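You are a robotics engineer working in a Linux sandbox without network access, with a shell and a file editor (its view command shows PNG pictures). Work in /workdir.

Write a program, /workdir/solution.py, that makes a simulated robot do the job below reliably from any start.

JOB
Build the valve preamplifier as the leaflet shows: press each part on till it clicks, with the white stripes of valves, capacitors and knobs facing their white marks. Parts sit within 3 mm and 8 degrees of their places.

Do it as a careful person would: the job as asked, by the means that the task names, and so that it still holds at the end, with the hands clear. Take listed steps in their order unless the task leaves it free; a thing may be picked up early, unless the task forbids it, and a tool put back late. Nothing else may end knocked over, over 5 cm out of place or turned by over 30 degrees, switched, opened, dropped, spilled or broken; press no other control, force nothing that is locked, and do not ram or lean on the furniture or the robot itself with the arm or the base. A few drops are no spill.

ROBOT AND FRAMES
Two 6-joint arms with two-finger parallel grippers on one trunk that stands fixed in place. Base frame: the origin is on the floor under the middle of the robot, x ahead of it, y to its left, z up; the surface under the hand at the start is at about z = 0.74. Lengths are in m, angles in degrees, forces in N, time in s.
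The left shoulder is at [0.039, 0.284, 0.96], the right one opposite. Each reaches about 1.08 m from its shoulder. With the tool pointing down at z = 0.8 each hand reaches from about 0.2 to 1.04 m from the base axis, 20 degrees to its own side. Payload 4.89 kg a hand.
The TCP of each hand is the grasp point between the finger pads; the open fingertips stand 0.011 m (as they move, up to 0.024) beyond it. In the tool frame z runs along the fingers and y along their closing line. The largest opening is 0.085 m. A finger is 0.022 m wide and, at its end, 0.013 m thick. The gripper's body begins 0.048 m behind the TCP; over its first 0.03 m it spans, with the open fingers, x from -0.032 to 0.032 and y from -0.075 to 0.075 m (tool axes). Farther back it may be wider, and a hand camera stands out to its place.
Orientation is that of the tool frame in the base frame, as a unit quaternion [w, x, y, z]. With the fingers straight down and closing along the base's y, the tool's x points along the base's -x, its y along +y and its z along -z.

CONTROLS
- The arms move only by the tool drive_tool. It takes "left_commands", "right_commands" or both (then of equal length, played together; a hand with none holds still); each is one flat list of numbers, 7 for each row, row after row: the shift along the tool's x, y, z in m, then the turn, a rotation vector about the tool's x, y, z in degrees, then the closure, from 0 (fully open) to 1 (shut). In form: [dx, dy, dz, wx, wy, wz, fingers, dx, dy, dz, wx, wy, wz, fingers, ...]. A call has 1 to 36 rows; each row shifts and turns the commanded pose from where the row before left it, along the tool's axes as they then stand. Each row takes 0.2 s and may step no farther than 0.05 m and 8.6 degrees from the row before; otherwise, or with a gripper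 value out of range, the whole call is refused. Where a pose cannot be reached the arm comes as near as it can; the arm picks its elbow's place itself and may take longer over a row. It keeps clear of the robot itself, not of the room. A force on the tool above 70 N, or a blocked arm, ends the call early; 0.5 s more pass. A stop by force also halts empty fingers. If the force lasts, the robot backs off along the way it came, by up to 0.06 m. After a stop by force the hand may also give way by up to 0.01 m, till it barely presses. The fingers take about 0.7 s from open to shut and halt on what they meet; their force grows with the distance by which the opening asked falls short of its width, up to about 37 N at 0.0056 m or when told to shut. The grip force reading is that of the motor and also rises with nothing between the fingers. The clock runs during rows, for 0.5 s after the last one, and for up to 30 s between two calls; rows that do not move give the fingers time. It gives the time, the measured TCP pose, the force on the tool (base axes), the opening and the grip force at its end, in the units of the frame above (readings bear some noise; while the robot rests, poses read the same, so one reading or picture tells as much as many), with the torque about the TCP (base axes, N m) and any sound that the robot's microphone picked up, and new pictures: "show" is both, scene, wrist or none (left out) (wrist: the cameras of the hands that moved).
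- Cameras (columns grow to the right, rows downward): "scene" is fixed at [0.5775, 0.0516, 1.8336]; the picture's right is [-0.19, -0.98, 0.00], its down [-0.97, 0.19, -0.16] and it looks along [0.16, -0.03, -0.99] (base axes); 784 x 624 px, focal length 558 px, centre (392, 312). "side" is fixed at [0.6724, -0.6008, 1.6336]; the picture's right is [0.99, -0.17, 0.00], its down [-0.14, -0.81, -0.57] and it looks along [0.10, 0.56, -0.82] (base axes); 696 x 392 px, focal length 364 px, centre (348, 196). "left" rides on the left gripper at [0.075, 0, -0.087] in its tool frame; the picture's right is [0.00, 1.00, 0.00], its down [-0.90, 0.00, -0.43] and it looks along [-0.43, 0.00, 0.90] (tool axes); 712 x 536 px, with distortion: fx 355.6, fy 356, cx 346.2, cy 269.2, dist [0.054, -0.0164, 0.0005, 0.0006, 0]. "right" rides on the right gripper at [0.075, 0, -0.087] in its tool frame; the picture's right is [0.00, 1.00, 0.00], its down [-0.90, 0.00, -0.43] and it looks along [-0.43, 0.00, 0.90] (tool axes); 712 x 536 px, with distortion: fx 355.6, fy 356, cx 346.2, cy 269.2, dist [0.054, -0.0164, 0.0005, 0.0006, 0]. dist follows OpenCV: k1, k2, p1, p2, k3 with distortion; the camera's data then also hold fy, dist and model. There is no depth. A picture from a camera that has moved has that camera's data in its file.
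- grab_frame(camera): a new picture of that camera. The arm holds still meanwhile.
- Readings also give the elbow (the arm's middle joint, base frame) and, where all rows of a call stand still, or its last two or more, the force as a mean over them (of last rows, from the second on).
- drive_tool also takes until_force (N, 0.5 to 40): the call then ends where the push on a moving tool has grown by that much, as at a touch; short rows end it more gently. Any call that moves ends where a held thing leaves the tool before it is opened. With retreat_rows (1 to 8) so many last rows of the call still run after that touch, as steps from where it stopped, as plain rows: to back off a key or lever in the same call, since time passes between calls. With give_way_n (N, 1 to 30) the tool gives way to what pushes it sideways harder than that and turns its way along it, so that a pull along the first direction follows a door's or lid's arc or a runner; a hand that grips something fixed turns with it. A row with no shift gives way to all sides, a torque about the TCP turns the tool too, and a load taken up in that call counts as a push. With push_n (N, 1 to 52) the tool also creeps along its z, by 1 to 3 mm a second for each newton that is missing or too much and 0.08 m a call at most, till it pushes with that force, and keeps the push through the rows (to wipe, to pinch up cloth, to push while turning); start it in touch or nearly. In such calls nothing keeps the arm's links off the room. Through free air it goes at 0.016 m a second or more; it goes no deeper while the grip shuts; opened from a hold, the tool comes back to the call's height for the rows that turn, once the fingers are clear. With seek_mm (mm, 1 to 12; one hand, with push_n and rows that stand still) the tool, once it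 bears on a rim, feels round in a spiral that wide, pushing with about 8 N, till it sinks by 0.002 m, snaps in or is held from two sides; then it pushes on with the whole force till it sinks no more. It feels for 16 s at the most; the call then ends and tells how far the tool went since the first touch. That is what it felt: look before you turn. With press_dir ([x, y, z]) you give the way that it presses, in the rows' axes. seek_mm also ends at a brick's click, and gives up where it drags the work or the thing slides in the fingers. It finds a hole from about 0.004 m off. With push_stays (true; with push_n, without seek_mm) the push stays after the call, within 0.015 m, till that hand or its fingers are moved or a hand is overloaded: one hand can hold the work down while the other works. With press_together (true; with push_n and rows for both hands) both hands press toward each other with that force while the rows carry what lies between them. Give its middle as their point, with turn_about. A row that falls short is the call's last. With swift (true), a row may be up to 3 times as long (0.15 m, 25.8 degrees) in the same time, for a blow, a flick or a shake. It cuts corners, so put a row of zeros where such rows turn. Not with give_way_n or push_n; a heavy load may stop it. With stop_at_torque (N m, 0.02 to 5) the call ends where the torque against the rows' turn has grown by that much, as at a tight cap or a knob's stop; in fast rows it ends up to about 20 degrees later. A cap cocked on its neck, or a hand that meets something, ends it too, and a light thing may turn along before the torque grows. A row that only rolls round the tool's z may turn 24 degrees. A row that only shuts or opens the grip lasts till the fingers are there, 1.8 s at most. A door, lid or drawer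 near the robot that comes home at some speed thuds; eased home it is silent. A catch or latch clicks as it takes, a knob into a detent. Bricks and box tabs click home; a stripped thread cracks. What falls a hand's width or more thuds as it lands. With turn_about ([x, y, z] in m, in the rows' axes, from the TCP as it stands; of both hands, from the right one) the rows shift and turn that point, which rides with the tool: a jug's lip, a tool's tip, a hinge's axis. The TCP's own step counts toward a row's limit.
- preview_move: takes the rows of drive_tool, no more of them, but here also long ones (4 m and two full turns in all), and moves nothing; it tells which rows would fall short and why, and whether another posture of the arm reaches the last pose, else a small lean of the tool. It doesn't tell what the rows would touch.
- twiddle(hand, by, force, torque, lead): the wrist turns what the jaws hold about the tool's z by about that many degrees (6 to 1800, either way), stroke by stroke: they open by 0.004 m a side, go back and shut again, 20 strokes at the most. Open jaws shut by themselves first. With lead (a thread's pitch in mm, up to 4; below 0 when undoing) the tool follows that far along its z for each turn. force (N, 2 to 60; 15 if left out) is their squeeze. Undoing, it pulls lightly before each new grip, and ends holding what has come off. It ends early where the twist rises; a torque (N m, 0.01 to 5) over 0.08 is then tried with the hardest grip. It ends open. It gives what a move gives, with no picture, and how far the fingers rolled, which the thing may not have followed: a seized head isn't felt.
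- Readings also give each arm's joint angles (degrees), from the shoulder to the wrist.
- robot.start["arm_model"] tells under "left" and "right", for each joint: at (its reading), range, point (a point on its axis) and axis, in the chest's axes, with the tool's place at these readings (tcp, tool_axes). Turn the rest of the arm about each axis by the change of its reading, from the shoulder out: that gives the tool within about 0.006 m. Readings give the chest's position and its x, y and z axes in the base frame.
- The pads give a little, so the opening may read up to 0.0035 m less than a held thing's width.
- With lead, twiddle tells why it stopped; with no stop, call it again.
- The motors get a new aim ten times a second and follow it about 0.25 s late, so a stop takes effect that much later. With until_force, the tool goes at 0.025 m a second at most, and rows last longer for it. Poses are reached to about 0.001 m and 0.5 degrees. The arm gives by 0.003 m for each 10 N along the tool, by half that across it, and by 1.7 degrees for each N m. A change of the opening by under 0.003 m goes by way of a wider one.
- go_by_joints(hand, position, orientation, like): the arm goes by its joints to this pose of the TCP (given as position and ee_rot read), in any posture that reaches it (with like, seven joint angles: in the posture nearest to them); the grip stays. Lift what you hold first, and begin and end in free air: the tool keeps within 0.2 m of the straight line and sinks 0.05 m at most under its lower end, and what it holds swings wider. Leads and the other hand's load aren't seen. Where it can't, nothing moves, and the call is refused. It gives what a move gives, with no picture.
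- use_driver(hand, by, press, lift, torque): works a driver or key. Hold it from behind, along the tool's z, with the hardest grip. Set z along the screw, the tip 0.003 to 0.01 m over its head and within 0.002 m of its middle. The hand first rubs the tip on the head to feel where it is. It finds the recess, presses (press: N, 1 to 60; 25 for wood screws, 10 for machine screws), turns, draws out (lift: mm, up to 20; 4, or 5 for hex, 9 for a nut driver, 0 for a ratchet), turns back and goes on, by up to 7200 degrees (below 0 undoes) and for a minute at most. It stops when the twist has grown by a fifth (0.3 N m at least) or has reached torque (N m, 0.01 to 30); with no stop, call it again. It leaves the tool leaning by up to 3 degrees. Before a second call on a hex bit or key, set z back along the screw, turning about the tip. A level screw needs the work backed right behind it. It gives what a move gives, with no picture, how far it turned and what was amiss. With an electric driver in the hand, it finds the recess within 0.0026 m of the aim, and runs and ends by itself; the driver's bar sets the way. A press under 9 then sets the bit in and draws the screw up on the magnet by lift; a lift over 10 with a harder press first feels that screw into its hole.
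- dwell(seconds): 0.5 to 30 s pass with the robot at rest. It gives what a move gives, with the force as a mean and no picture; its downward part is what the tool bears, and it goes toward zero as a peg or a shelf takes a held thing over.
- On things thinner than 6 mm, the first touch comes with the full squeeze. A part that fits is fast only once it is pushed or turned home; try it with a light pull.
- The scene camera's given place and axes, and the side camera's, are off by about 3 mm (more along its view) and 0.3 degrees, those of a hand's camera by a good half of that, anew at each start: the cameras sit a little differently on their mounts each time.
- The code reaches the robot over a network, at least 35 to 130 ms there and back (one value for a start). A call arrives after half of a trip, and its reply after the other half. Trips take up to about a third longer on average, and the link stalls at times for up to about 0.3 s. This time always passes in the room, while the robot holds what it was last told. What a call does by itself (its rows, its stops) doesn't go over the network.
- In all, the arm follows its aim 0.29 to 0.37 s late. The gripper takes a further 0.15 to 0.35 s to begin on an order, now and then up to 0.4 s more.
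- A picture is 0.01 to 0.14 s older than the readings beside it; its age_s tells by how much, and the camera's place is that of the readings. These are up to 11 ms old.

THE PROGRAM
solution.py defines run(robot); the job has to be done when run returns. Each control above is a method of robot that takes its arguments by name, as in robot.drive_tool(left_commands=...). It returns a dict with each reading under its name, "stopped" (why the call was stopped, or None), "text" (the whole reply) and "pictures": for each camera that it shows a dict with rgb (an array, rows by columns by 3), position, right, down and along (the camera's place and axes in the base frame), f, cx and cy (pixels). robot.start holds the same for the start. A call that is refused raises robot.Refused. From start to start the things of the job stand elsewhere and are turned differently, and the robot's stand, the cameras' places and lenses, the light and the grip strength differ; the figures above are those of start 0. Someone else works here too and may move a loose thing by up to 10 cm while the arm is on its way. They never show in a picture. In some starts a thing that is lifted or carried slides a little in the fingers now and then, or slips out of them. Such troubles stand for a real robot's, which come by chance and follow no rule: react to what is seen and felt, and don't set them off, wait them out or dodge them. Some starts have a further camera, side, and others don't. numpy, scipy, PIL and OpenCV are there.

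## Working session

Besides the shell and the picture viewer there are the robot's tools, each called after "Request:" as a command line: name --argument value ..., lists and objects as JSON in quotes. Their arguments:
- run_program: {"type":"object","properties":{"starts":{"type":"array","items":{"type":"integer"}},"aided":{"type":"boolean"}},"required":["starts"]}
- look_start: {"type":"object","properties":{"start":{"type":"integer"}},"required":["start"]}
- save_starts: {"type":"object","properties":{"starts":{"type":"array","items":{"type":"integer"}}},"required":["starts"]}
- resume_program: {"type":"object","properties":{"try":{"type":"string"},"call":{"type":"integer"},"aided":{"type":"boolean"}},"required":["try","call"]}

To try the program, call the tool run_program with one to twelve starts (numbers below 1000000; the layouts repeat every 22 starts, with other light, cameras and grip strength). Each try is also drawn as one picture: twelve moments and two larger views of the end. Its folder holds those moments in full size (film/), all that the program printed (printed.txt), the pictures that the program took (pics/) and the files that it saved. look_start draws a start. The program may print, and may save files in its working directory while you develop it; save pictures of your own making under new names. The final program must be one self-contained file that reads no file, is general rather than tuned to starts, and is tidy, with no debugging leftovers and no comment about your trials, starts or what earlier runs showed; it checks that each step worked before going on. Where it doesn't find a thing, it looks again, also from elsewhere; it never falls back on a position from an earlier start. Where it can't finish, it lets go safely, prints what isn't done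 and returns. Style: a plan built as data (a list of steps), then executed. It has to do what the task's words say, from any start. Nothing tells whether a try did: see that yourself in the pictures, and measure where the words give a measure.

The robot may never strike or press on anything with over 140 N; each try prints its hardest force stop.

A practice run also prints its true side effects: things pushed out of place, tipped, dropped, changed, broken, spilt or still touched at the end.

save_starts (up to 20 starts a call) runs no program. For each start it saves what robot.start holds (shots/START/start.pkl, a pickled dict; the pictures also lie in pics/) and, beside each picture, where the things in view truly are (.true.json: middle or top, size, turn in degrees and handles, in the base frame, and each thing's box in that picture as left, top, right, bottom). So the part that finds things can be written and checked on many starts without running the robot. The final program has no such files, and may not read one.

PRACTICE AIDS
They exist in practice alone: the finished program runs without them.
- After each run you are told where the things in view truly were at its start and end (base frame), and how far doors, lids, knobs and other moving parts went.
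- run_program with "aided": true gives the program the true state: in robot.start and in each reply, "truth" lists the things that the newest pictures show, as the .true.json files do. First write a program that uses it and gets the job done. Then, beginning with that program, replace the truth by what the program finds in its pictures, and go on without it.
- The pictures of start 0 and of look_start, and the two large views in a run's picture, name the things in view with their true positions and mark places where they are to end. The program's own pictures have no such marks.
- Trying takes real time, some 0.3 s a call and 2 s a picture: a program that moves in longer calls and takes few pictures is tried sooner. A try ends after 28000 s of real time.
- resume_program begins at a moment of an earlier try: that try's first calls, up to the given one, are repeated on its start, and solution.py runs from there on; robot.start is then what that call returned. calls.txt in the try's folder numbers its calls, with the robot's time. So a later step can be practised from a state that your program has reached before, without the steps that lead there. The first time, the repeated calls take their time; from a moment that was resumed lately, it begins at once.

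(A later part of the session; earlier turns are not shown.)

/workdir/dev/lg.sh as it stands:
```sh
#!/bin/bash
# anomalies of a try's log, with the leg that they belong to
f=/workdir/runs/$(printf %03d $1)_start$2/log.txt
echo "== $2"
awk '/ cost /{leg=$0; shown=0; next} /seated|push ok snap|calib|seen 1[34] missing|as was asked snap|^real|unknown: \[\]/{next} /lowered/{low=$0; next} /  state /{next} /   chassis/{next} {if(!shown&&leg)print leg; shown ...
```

Request:
run_program --starts '[132,133,134,135,136,137,138,139,140,141,142,143]' --aided true

```text
start 132: the program ran to its end; ended at 864 s after 326 calls; force stops 0; side effects: none; picture: runs/015_start132/film.png
truly, at the start (base frame, m): preamp chassis middle [0.809, -0.052, 0.774], turned -90.0 degrees; valve middle [0.658, 0.089, 0.78], turned 4.0 degrees; valve shield middle [0.959, -0.129, 0.774], turned 29.0 degrees; valve middle [0.627, 0.238, 0.78], turned -76.0 degrees; valve shield middle [0.821, -0.421, 0.774], turned 77.0 degrees; valve middle [0.987, 0.022, 0.78], turned 98.0 degrees; valve shield middle [0.793, -0.284, 0.774], turned -43.0 degrees; transformer middle [0.822, 0.392, 0.774], turned -134.0 degrees; transformer middle [1.016, 0.273, 0.774], turned -116.0 degrees; capacitor middle [0.801, 0.341, 0.754], turned 106.0 degrees; capacitor middle [0.771, 0.254, 0.771], turned -61.0 degrees; large knob middle [0.957, -0.233, 0.75], turned 116.0 degrees; small knob middle [0.686, 0.012, 0.75], turned 82.0 degrees; small knob middle [0.7, -0.357, 0.75], turned 82.0 degrees; large knob middle [0.641, -0.173, 0.75], turned 81.0 degrees; valve board middle [0.805, 0.217, 0.748], turned -91.0 degrees
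truly, at the end (base frame, m): preamp chassis middle [0.809, -0.052, 0.774], turned -91.0 degrees; valve middle [0.861, 0.006, 0.838], turned -91.0 degrees; valve shield middle [0.86, -0.11, 0.828], turned 58.0 degrees; valve middle [0.861, -0.052, 0.838], turned -91.0 degrees; valve shield middle [0.861, 0.006, 0.828], turned 151.0 degrees; valve middle [0.86, -0.11, 0.838], turned -89.0 degrees; valve shield middle [0.861, -0.052, 0.828], turned 16.0 degrees; transformer middle [0.861, 0.066, 0.832], turned 89.0 degrees; transformer middle [0.859, -0.17, 0.832], turned -91.0 degrees; capacitor middle [0.804, -0.14, 0.824], turned -91.0 degrees; capacitor middle [0.806, 0.036, 0.824], turned -91.0 degrees; large knob middle [0.752, -0.163, 0.807], turned -91.0 degrees; small knob middle [0.752, -0.091, 0.807], turned -91.0 degrees; small knob middle [0.753, -0.011, 0.807], turned -90.0 degrees; large knob middle [0.754, 0.061, 0.807], turned -90.0 degrees
The preamplifier is built.
real 1173 in robot calls 897 pictures 73

start 133: the program ran to its end; ended at 993 s after 352 calls; force stops 0; side effects: none; picture: runs/015_start133/film.png
truly, at the start (base frame, m): preamp chassis middle [0.8, 0.07, 0.774], turned -90.0 degrees; valve middle [0.759, 0.469, 0.78], turned 38.0 degrees; valve shield middle [0.802, -0.261, 0.774], turned 87.0 degrees; valve middle [0.763, 0.284, 0.785], turned -117.0 degrees; valve shield middle [0.923, -0.327, 0.774], turned -145.0 degrees; valve middle [0.656, 0.006, 0.78], turned 119.0 degrees; valve shield middle [0.953, 0.069, 0.774], turned 165.0 degrees; transformer middle [0.845, 0.354, 0.779], turned -84.0 degrees; transformer middle [0.662, 0.206, 0.774], turned -96.0 degrees; capacitor middle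 [0.907, 0.509, 0.754], turned 148.0 degrees; capacitor middle [0.674, 0.14, 0.754], turned 133.0 degrees; large knob middle [0.672, -0.145, 0.75], turned 96.0 degrees; small knob middle [0.669, -0.22, 0.75], turned 166.0 degrees; small knob middle [0.9, -0.191, 0.75], turned -71.0 degrees; large knob middle [0.938, -0.032, 0.75], turned 88.0 degrees; valve board middle [0.799, 0.319, 0.748], turned -92.0 degrees
truly, at the end (base frame, m): preamp chassis middle [0.8, 0.07, 0.774], turned -90.0 degrees; valve middle [0.853, 0.069, 0.838], turned -90.0 degrees; valve shield middle [0.852, 0.07, 0.828], turned 147.0 degrees; valve middle [0.853, 0.012, 0.838], turned -91.0 degrees; valve shield middle [0.852, 0.128, 0.828], turned -70.0 degrees; valve middle [0.852, 0.128, 0.838], turned -90.0 degrees; valve shield middle [0.852, 0.012, 0.828], turned 105.0 degrees; transformer middle [0.852, 0.188, 0.832], turned -90.0 degrees; transformer middle [0.852, -0.048, 0.832], turned -90.0 degrees; capacitor middle [0.796, 0.158, 0.824], turned -90.0 degrees; capacitor middle [0.796, -0.018, 0.824], turned -90.0 degrees; large knob middle [0.744, 0.182, 0.807], turned -90.0 degrees; small knob middle [0.744, 0.03, 0.807], turned -90.0 degrees; small knob middle [0.744, 0.11, 0.807], turned -89.0 degrees; large knob middle [0.744, -0.042, 0.807], turned -90.0 degrees
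The preamplifier is built.
real 1291 in robot calls 934 pictures 82

start 134: the program ran to its end; ended at 897 s after 357 calls; force stops 0; side effects: none; picture: runs/015_start134/film.png
truly, at the start (base frame, m): preamp chassis middle [0.831, 0.078, 0.774], turned 180.0 degrees; valve middle [0.809, 0.447, 0.78], turned 133.0 degrees; valve shield middle [0.832, -0.29, 0.774], turned -118.0 degrees; valve middle [0.849, 0.211, 0.78], turned 22.0 degrees; valve shield middle [0.85, -0.125, 0.774], turned 154.0 degrees; valve middle [0.633, 0.298, 0.78], turned 54.0 degrees; valve shield middle [0.894, -0.214, 0.774], turned -71.0 degrees; transformer middle [0.661, 0.216, 0.774], turned -14.0 degrees; transformer middle [1.088, 0.223, 0.774], turned -12.0 degrees; capacitor middle [0.621, 0.112, 0.754], turned -21.0 degrees; capacitor middle [0.804, 0.19, 0.753], turned -111.0 degrees; large knob middle [0.964, -0.094, 0.75], turned -35.0 degrees; small knob middle [0.642, 0.06, 0.75], turned 57.0 degrees; small knob middle [0.773, -0.055, 0.75], turned -41.0 degrees; large knob middle [0.671, -0.154, 0.75], turned 57.0 degrees; valve board middle [0.81, 0.32, 0.748], turned -90.0 degrees
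truly, at the end (base frame, m): preamp chassis middle [0.831, 0.078, 0.774], turned 180.0 degrees; valve middle [0.831, 0.026, 0.838], turned 178.0 degrees; valve shield middle [0.831, 0.026, 0.828], turned -103.0 degrees; valve middle [0.773, 0.027, 0.838], turned -179.0 degrees; valve shield middle [0.773, 0.027, 0.828], turned 169.0 degrees; valve middle [0.889, 0.026, 0.838], turned 180.0 degrees; valve shield middle [0.889, 0.026, 0.828], turned -46.0 degrees; transformer middle [0.949, 0.026, 0.832], turned 0.0 degrees; transformer middle [0.712, 0.027, 0.832], turned 0.0 degrees; capacitor middle [0.743, 0.083, 0.824], turned 180.0 degrees; capacitor middle [0.919, 0.082, 0.824], turned 180.0 degrees; large knob middle [0.719, 0.135, 0.807], turned -178.0 degrees; small knob middle [0.791, 0.135, 0.807], turned 178.0 degrees; small knob middle [0.871, 0.134, 0.807], turned -180.0 degrees; large knob middle [0.943, 0.134, 0.807], turned -179.0 degrees
The preamplifier is built.
real 1263 in robot calls 912 pictures 68

start 135: the program ran to its end; ended at 708 s after 279 calls; force stops 0; side effects: none; picture: runs/015_start135/film.png
truly, at the start (base frame, m): preamp chassis middle [0.799, 0.032, 0.774], turned -91.0 degrees; valve middle [0.669, 0.134, 0.78], turned 137.0 degrees; valve shield middle [0.719, -0.307, 0.774], turned -43.0 degrees; valve middle [0.781, 0.246, 0.785], turned -116.0 degrees; valve shield middle [0.948, -0.21, 0.774], turned 82.0 degrees; valve middle [0.636, 0.217, 0.78], turned 134.0 degrees; valve shield middle [1.041, -0.288, 0.774], turned 60.0 degrees; transformer middle [0.939, 0.089, 0.774], turned -147.0 degrees; transformer middle [0.924, 0.243, 0.779], turned -97.0 degrees; capacitor middle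 [0.632, 0.003, 0.753], turned -63.0 degrees; capacitor middle [0.669, 0.451, 0.754], turned -14.0 degrees; large knob middle [0.896, -0.343, 0.75], turned 100.0 degrees; small knob middle [0.642, -0.236, 0.75], turned -147.0 degrees; small knob middle [0.892, -0.218, 0.75], turned -14.0 degrees; large knob middle [0.72, -0.165, 0.75], turned -51.0 degrees; valve board middle [0.817, 0.281, 0.748], turned -91.0 degrees
truly, at the end (base frame, m): preamp chassis middle [0.799, 0.031, 0.774], turned -91.0 degrees; valve middle [0.851, 0.03, 0.838], turned -92.0 degrees; valve shield middle [0.851, 0.03, 0.828], turned 15.0 degrees; valve middle [0.852, 0.088, 0.838], turned -90.0 degrees; valve shield middle [0.852, 0.088, 0.828], turned 140.0 degrees; valve middle [0.849, -0.028, 0.838], turned -92.0 degrees; valve shield middle [0.849, -0.028, 0.828], turned 118.0 degrees; transformer middle [0.853, 0.148, 0.832], turned 89.0 degrees; transformer middle [0.848, -0.088, 0.832], turned -91.0 degrees; capacitor middle [0.793, -0.056, 0.824], turned -91.0 degrees; capacitor middle [0.797, 0.119, 0.824], turned -91.0 degrees; large knob middle [0.74, -0.079, 0.807], turned -91.0 degrees; small knob middle [0.744, 0.073, 0.807], turned -92.0 degrees; small knob middle [0.742, -0.007, 0.807], turned -92.0 degrees; large knob middle [0.745, 0.145, 0.807], turned -90.0 degrees
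The preamplifier is built.
real 967 in robot calls 693 pictures 59

start 136: the program ran to its end; ended at 779 s after 320 calls; force stops 0; side effects: none; picture: runs/015_start136/film.png
truly, at the start (base frame, m): preamp chassis middle [0.798, -0.073, 0.774], turned -90.0 degrees; valve middle [0.652, -0.028, 0.78], turned -116.0 degrees; valve shield middle [0.832, -0.424, 0.774], turned -135.0 degrees; valve middle [1.011, -0.093, 0.78], turned 12.0 degrees; valve shield middle [0.721, -0.367, 0.774], turned 171.0 degrees; valve middle [0.946, -0.032, 0.78], turned 147.0 degrees; valve shield middle [0.664, -0.11, 0.774], turned 81.0 degrees; transformer middle [0.681, 0.319, 0.774], turned 123.0 degrees; transformer middle [0.918, 0.134, 0.779], turned -96.0 degrees; capacitor middle [0.667, 0.06, 0.754], turned 143.0 degrees; capacitor middle [0.832, 0.327, 0.754], turned 85.0 degrees; large knob middle [0.802, -0.336, 0.75], turned -144.0 degrees; small knob middle [0.939, -0.135, 0.75], turned -62.0 degrees; small knob middle [0.886, -0.301, 0.75], turned 100.0 degrees; large knob middle [0.637, -0.275, 0.75], turned -136.0 degrees; valve board middle [0.81, 0.17, 0.748], turned -90.0 degrees
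truly, at the end (base frame, m): preamp chassis middle [0.798, -0.073, 0.774], turned -90.0 degrees; valve middle [0.85, -0.073, 0.838], turned -90.0 degrees; valve shield middle [0.85, -0.015, 0.828], turned -60.0 degrees; valve middle [0.85, -0.015, 0.838], turned -91.0 degrees; valve shield middle [0.849, -0.131, 0.828], turned -144.0 degrees; valve middle [0.85, -0.131, 0.838], turned -90.0 degrees; valve shield middle [0.85, -0.073, 0.828], turned 111.0 degrees; transformer middle [0.849, 0.045, 0.832], turned 90.0 degrees; transformer middle [0.849, -0.191, 0.832], turned -90.0 degrees; capacitor middle [0.793, -0.161, 0.824], turned -90.0 degrees; capacitor middle [0.794, 0.015, 0.824], turned -90.0 degrees; large knob middle [0.741, -0.185, 0.807], turned -91.0 degrees; small knob middle [0.742, -0.033, 0.807], turned -91.0 degrees; small knob middle [0.741, -0.113, 0.807], turned -91.0 degrees; large knob middle [0.742, 0.039, 0.807], turned -91.0 degrees
The preamplifier is built.
real 1065 in robot calls 797 pictures 66

start 137: the program ran to its end; ended at 839 s after 319 calls; force stops 0; side effects: none; picture: runs/015_start137/film.png
truly, at the start (base frame, m): preamp chassis middle [0.88, -0.126, 0.774], turned 97.0 degrees; valve middle [0.719, -0.113, 0.78], turned 82.0 degrees; valve shield middle [1.043, -0.298, 0.774], turned -158.0 degrees; valve middle [0.724, 0.28, 0.78], turned -49.0 degrees; valve shield middle [0.983, -0.381, 0.774], turned 120.0 degrees; valve middle [0.867, 0.108, 0.785], turned -52.0 degrees; valve shield middle [0.649, -0.359, 0.774], turned 147.0 degrees; transformer middle [0.879, 0.307, 0.774], turned 88.0 degrees; transformer middle [0.94, 0.112, 0.779], turned -93.0 degrees; capacitor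 middle [0.663, 0.218, 0.754], turned 131.0 degrees; capacitor middle [0.644, 0.056, 0.754], turned -138.0 degrees; large knob middle [0.686, -0.049, 0.75], turned 109.0 degrees; small knob middle [0.759, -0.32, 0.75], turned -45.0 degrees; small knob middle [0.724, -0.368, 0.75], turned 83.0 degrees; large knob middle [0.648, -0.199, 0.75], turned 89.0 degrees; valve board middle [0.83, 0.142, 0.748], turned -87.0 degrees
truly, at the end (base frame, m): preamp chassis middle [0.88, -0.126, 0.774], turned 97.0 degrees; valve middle [0.828, -0.132, 0.838], turned 98.0 degrees; valve shield middle [0.822, -0.074, 0.828], turned 149.0 degrees; valve middle [0.822, -0.074, 0.838], turned 98.0 degrees; valve shield middle [0.835, -0.189, 0.828], turned -169.0 degrees; valve middle [0.835, -0.19, 0.838], turned 97.0 degrees; valve shield middle [0.828, -0.132, 0.828], turned -138.0 degrees; transformer middle [0.842, -0.249, 0.832], turned 97.0 degrees; transformer middle [0.815, -0.015, 0.832], turned -83.0 degrees; capacitor middle [0.874, -0.038, 0.823], turned 97.0 degrees; capacitor middle [0.894, -0.213, 0.824], turned 97.0 degrees; large knob middle [0.949, -0.231, 0.807], turned 97.0 degrees; small knob middle [0.931, -0.08, 0.807], turned 96.0 degrees; small knob middle [0.94, -0.159, 0.807], turned 98.0 degrees; large knob middle [0.923, -0.008, 0.807], turned 96.0 degrees
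The preamplifier is built.
real 1171 in robot calls 878 pictures 65

start 138: the program ran to its end; ended at 1313 s after 532 calls; force stops 0; side effects: none; picture: runs/015_start138/film.png
truly, at the start (base frame, m): preamp chassis middle [0.85, -0.03, 0.774], turned -90.0 degrees; valve middle [0.997, 0.002, 0.78], turned -126.0 degrees; valve shield middle [0.714, -0.107, 0.774], turned 90.0 degrees; valve middle [0.769, 0.342, 0.78], turned -111.0 degrees; valve shield middle [0.769, -0.241, 0.774], turned -18.0 degrees; valve middle [0.841, 0.351, 0.78], turned -6.0 degrees; valve shield middle [0.873, -0.401, 0.774], turned -107.0 degrees; transformer middle [0.939, 0.379, 0.774], turned -100.0 degrees; transformer middle [1.0, -0.133, 0.774], turned 171.0 degrees; capacitor middle [0.677, 0.107, 0.753], turned 83.0 degrees; capacitor middle [0.715, 0.029, 0.753], turned -99.0 degrees; large knob middle [0.681, -0.346, 0.75], turned 172.0 degrees; small knob middle [0.728, -0.006, 0.75], turned -169.0 degrees; small knob middle [0.694, -0.204, 0.75], turned 160.0 degrees; large knob middle [1.066, -0.277, 0.75], turned 117.0 degrees; valve board middle [0.86, 0.22, 0.748], turned -90.0 degrees
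truly, at the end (base frame, m): preamp chassis middle [0.85, -0.03, 0.774], turned -90.0 degrees; valve middle [0.901, -0.03, 0.838], turned -90.0 degrees; valve shield middle [0.902, -0.03, 0.828], turned 135.0 degrees; valve middle [0.902, -0.088, 0.838], turned -89.0 degrees; valve shield middle [0.902, 0.028, 0.828], turned -48.0 degrees; valve middle [0.902, 0.028, 0.838], turned -90.0 degrees; valve shield middle [0.902, -0.088, 0.828], turned -39.0 degrees; transformer middle [0.902, 0.088, 0.832], turned 90.0 degrees; transformer middle [0.902, -0.148, 0.832], turned -90.0 degrees; capacitor middle [0.846, 0.058, 0.824], turned -90.0 degrees; capacitor middle [0.845, -0.118, 0.824], turned -90.0 degrees; large knob middle [0.794, 0.082, 0.807], turned -88.0 degrees; small knob middle [0.794, 0.01, 0.807], turned -93.0 degrees; small knob middle [0.794, -0.07, 0.807], turned -90.0 degrees; large knob middle [0.794, -0.142, 0.807], turned -90.0 degrees
The preamplifier is built.
real 1639 in robot calls 1163 pictures 130

start 139: the program ran to its end; ended at 1677 s after 675 calls; force stops 0; side effects: none; picture: runs/015_start139/film.png
truly, at the start (base frame, m): preamp chassis middle [0.803, -0.02, 0.774], turned -86.0 degrees; valve middle [1.0, 0.087, 0.78], turned -6.0 degrees; valve shield middle [0.734, -0.441, 0.774], turned -158.0 degrees; valve middle [0.654, 0.019, 0.78], turned -39.0 degrees; valve shield middle [0.905, -0.32, 0.774], turned 66.0 degrees; valve middle [1.001, 0.032, 0.78], turned 156.0 degrees; valve shield middle [0.928, -0.237, 0.774], turned 104.0 degrees; transformer middle [0.98, -0.058, 0.774], turned -65.0 degrees; transformer middle [0.669, 0.341, 0.774], turned 52.0 degrees; capacitor middle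 [0.642, 0.289, 0.754], turned 10.0 degrees; capacitor middle [0.841, 0.35, 0.754], turned -56.0 degrees; large knob middle [0.861, -0.238, 0.75], turned -58.0 degrees; small knob middle [0.667, -0.247, 0.75], turned -148.0 degrees; small knob middle [0.741, -0.235, 0.75], turned -14.0 degrees; large knob middle [0.662, -0.085, 0.75], turned -16.0 degrees; valve board middle [0.81, 0.22, 0.748], turned -90.0 degrees
truly, at the end (base frame, m): preamp chassis middle [0.803, -0.02, 0.774], turned -86.0 degrees; valve middle [0.854, -0.017, 0.838], turned -88.0 degrees; valve shield middle [0.854, -0.017, 0.828], turned -80.0 degrees; valve middle [0.85, 0.04, 0.838], turned -86.0 degrees; valve shield middle [0.851, 0.041, 0.828], turned 131.0 degrees; valve middle [0.858, -0.075, 0.838], turned -85.0 degrees; valve shield middle [0.858, -0.075, 0.828], turned 168.0 degrees; transformer middle [0.847, 0.101, 0.832], turned -86.0 degrees; transformer middle [0.862, -0.135, 0.832], turned 94.0 degrees; capacitor middle [0.793, 0.068, 0.824], turned -86.0 degrees; capacitor middle [0.804, -0.108, 0.824], turned -86.0 degrees; large knob middle [0.74, 0.088, 0.807], turned -86.0 degrees; small knob middle [0.744, 0.017, 0.807], turned -87.0 degrees; small knob middle [0.749, -0.063, 0.807], turned -87.0 degrees; large knob middle [0.754, -0.135, 0.807], turned -86.0 degrees
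The preamplifier is built.
real 2014 in robot calls 1573 pictures 169

start 140: the program ran to its end; ended at 848 s after 340 calls; force stops 0; side effects: none; picture: runs/015_start140/film.png
truly, at the start (base frame, m): preamp chassis middle [0.785, -0.156, 0.774], turned -88.0 degrees; valve middle [0.65, -0.054, 0.78], turned -111.0 degrees; valve shield middle [0.719, -0.393, 0.774], turned 39.0 degrees; valve middle [1.012, 0.004, 0.78], turned -111.0 degrees; valve shield middle [0.909, -0.476, 0.774], turned -72.0 degrees; valve middle [0.75, 0.305, 0.78], turned 26.0 degrees; valve shield middle [0.855, -0.364, 0.774], turned 54.0 degrees; transformer middle [0.927, 0.265, 0.774], turned -170.0 degrees; transformer middle [0.985, -0.123, 0.774], turned -65.0 degrees; capacitor middle [0.774, 0.27, 0.754], turned -101.0 degrees; capacitor middle [0.783, 0.23, 0.754], turned 75.0 degrees; large knob middle [0.665, -0.481, 0.75], turned 90.0 degrees; small knob middle [0.647, -0.391, 0.75], turned 147.0 degrees; small knob middle [0.638, -0.202, 0.75], turned -96.0 degrees; large knob middle [0.927, -0.232, 0.75], turned 89.0 degrees; valve board middle [0.81, 0.12, 0.748], turned -90.0 degrees
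truly, at the end (base frame, m): preamp chassis middle [0.784, -0.156, 0.774], turned -88.0 degrees; valve middle [0.837, -0.153, 0.838], turned -87.0 degrees; valve shield middle [0.834, -0.096, 0.828], turned 101.0 degrees; valve middle [0.838, -0.211, 0.838], turned -88.0 degrees; valve shield middle [0.836, -0.154, 0.828], turned -10.0 degrees; valve middle [0.834, -0.096, 0.838], turned -87.0 degrees; valve shield middle [0.839, -0.212, 0.828], turned 102.0 degrees; transformer middle [0.831, -0.035, 0.832], turned 92.0 degrees; transformer middle [0.841, -0.271, 0.832], turned -88.0 degrees; capacitor middle [0.777, -0.068, 0.824], turned -88.0 degrees; capacitor middle [0.784, -0.244, 0.823], turned -88.0 degrees; large knob middle [0.724, -0.046, 0.807], turned -89.0 degrees; small knob middle [0.73, -0.198, 0.807], turned -88.0 degrees; small knob middle [0.727, -0.118, 0.807], turned -87.0 degrees; large knob middle [0.733, -0.27, 0.807], turned -88.0 degrees
The preamplifier is built.
real 1102 in robot calls 834 pictures 62

start 141: the program ran to its end; ended at 794 s after 300 calls; force stops 0; side effects: none; picture: runs/015_start141/film.png
truly, at the start (base frame, m): preamp chassis middle [0.856, -0.133, 0.774], turned -1.0 degrees; valve middle [0.652, -0.106, 0.78], turned -37.0 degrees; valve shield middle [0.747, -0.453, 0.774], turned 70.0 degrees; valve middle [0.812, 0.236, 0.78], turned 123.0 degrees; valve shield middle [0.967, -0.513, 0.774], turned 17.0 degrees; valve middle [0.659, -0.241, 0.78], turned -152.0 degrees; valve shield middle [0.821, -0.289, 0.774], turned 45.0 degrees; transformer middle [0.831, 0.147, 0.779], turned -77.0 degrees; transformer middle [0.727, 0.28, 0.774], turned -22.0 degrees; capacitor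 middle [0.621, -0.053, 0.753], turned -56.0 degrees; capacitor middle [1.011, 0.146, 0.754], turned -24.0 degrees; large knob middle [0.948, -0.402, 0.75], turned -17.0 degrees; small knob middle [0.748, -0.333, 0.75], turned -161.0 degrees; small knob middle [0.683, -0.302, 0.75], turned 152.0 degrees; large knob middle [0.8, -0.548, 0.75], turned 120.0 degrees; valve board middle [0.789, 0.107, 0.748], turned -85.0 degrees
truly, at the end (base frame, m): preamp chassis middle [0.856, -0.133, 0.774], turned -1.0 degrees; valve middle [0.799, -0.08, 0.838], turned -1.0 degrees; valve shield middle [0.799, -0.08, 0.828], turned 98.0 degrees; valve middle [0.915, -0.082, 0.838], turned -1.0 degrees; valve shield middle [0.915, -0.082, 0.828], turned 45.0 degrees; valve middle [0.857, -0.081, 0.838], turned -1.0 degrees; valve shield middle [0.857, -0.081, 0.828], turned 59.0 degrees; transformer middle [0.74, -0.078, 0.832], turned -1.0 degrees; transformer middle [0.975, -0.083, 0.832], turned -1.0 degrees; capacitor middle [0.768, -0.135, 0.824], turned -1.0 degrees; capacitor middle [0.944, -0.138, 0.823], turned -1.0 degrees; large knob middle [0.743, -0.187, 0.807], turned -1.0 degrees; small knob middle [0.815, -0.188, 0.807], turned -1.0 degrees; small knob middle [0.895, -0.189, 0.807], turned 0.0 degrees; large knob middle [0.967, -0.191, 0.807], turned -1.0 degrees
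The preamplifier is built.
real 1054 in robot calls 765 pictures 66

start 142: the program ran to its end; ended at 841 s after 341 calls; force stops 0; side effects: none; picture: runs/015_start142/film.png
truly, at the start (base frame, m): preamp chassis middle [0.842, 0.084, 0.774], turned 179.0 degrees; valve middle [0.685, -0.082, 0.78], turned 20.0 degrees; valve shield middle [0.77, -0.101, 0.774], turned 136.0 degrees; valve middle [0.636, 0.226, 0.78], turned 56.0 degrees; valve shield middle [0.877, -0.139, 0.774], turned -163.0 degrees; valve middle [0.794, 0.495, 0.78], turned 167.0 degrees; valve shield middle [0.686, -0.259, 0.774], turned -91.0 degrees; transformer middle [0.855, 0.356, 0.779], turned -82.0 degrees; transformer middle [0.94, 0.474, 0.774], turned 109.0 degrees; capacitor middle [0.645, 0.327, 0.754], turned -1.0 degrees; capacitor middle [0.768, 0.415, 0.754], turned -58.0 degrees; large knob middle [0.943, -0.117, 0.75], turned 86.0 degrees; small knob middle [0.652, -0.032, 0.75], turned -13.0 degrees; small knob middle [0.918, -0.235, 0.75], turned 3.0 degrees; large knob middle [0.801, -0.215, 0.75], turned 13.0 degrees; valve board middle [0.81, 0.32, 0.748], turned -90.0 degrees
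truly, at the end (base frame, m): preamp chassis middle [0.842, 0.084, 0.774], turned 179.0 degrees; valve middle [0.783, 0.034, 0.838], turned 179.0 degrees; valve shield middle [0.841, 0.032, 0.828], turned 151.0 degrees; valve middle [0.9, 0.031, 0.838], turned 179.0 degrees; valve shield middle [0.783, 0.033, 0.828], turned -150.0 degrees; valve middle [0.841, 0.032, 0.838], turned 178.0 degrees; valve shield middle [0.899, 0.031, 0.828], turned -63.0 degrees; transformer middle [0.959, 0.03, 0.832], turned 179.0 degrees; transformer middle [0.723, 0.035, 0.832], turned 179.0 degrees; capacitor middle [0.93, 0.086, 0.824], turned 179.0 degrees; capacitor middle [0.754, 0.09, 0.824], turned 179.0 degrees; large knob middle [0.731, 0.143, 0.807], turned 179.0 degrees; small knob middle [0.883, 0.139, 0.807], turned 179.0 degrees; small knob middle [0.803, 0.141, 0.807], turned 178.0 degrees; large knob middle [0.955, 0.138, 0.807], turned 179.0 degrees
The preamplifier is built.
real 1150 in robot calls 831 pictures 71

start 143: the program ran to its end; ended at 756 s after 291 calls; force stops 0; side effects: none; picture: runs/015_start143/film.png
truly, at the start (base frame, m): preamp chassis middle [0.795, -0.13, 0.774], turned -90.0 degrees; valve middle [0.656, 0.017, 0.78], turned 49.0 degrees; valve shield middle [0.973, -0.439, 0.774], turned 14.0 degrees; valve middle [0.772, 0.091, 0.785], turned -117.0 degrees; valve shield middle [0.937, -0.127, 0.774], turned 159.0 degrees; valve middle [0.988, 0.041, 0.78], turned -39.0 degrees; valve shield middle [0.657, -0.239, 0.774], turned -59.0 degrees; transformer middle [0.74, 0.287, 0.774], turned 159.0 degrees; transformer middle [0.978, -0.038, 0.774], turned 28.0 degrees; capacitor middle [0.667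, 0.24, 0.753], turned -160.0 degrees; capacitor middle [0.993, 0.11, 0.754], turned 99.0 degrees; large knob middle [0.864, -0.343, 0.75], turned -165.0 degrees; small knob middle [0.895, -0.408, 0.75], turned -159.0 degrees; small knob middle [0.686, -0.342, 0.75], turned -22.0 degrees; large knob middle [0.693, -0.536, 0.75], turned 136.0 degrees; valve board middle [0.809, 0.126, 0.748], turned -92.0 degrees
truly, at the end (base frame, m): preamp chassis middle [0.795, -0.13, 0.774], turned -90.0 degrees; valve middle [0.846, -0.072, 0.838], turned -89.0 degrees; valve shield middle [0.846, -0.072, 0.828], turned 88.0 degrees; valve middle [0.846, -0.13, 0.838], turned -89.0 degrees; valve shield middle [0.847, -0.188, 0.828], turned -111.0 degrees; valve middle [0.847, -0.188, 0.838], turned -90.0 degrees; valve shield middle [0.847, -0.13, 0.828], turned -13.0 degrees; transformer middle [0.847, -0.012, 0.832], turned -90.0 degrees; transformer middle [0.846, -0.247, 0.832], turned -90.0 degrees; capacitor middle [0.79, -0.042, 0.824], turned -90.0 degrees; capacitor middle [0.791, -0.218, 0.824], turned -90.0 degrees; large knob middle [0.739, -0.242, 0.807], turned -93.0 degrees; small knob middle [0.738, -0.09, 0.807], turned -91.0 degrees; small knob middle [0.739, -0.17, 0.807], turned -87.0 degrees; large knob middle [0.738, -0.018, 0.807], turned -89.0 degrees
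The preamplifier is built.
real 1035 in robot calls 739 pictures 63
```

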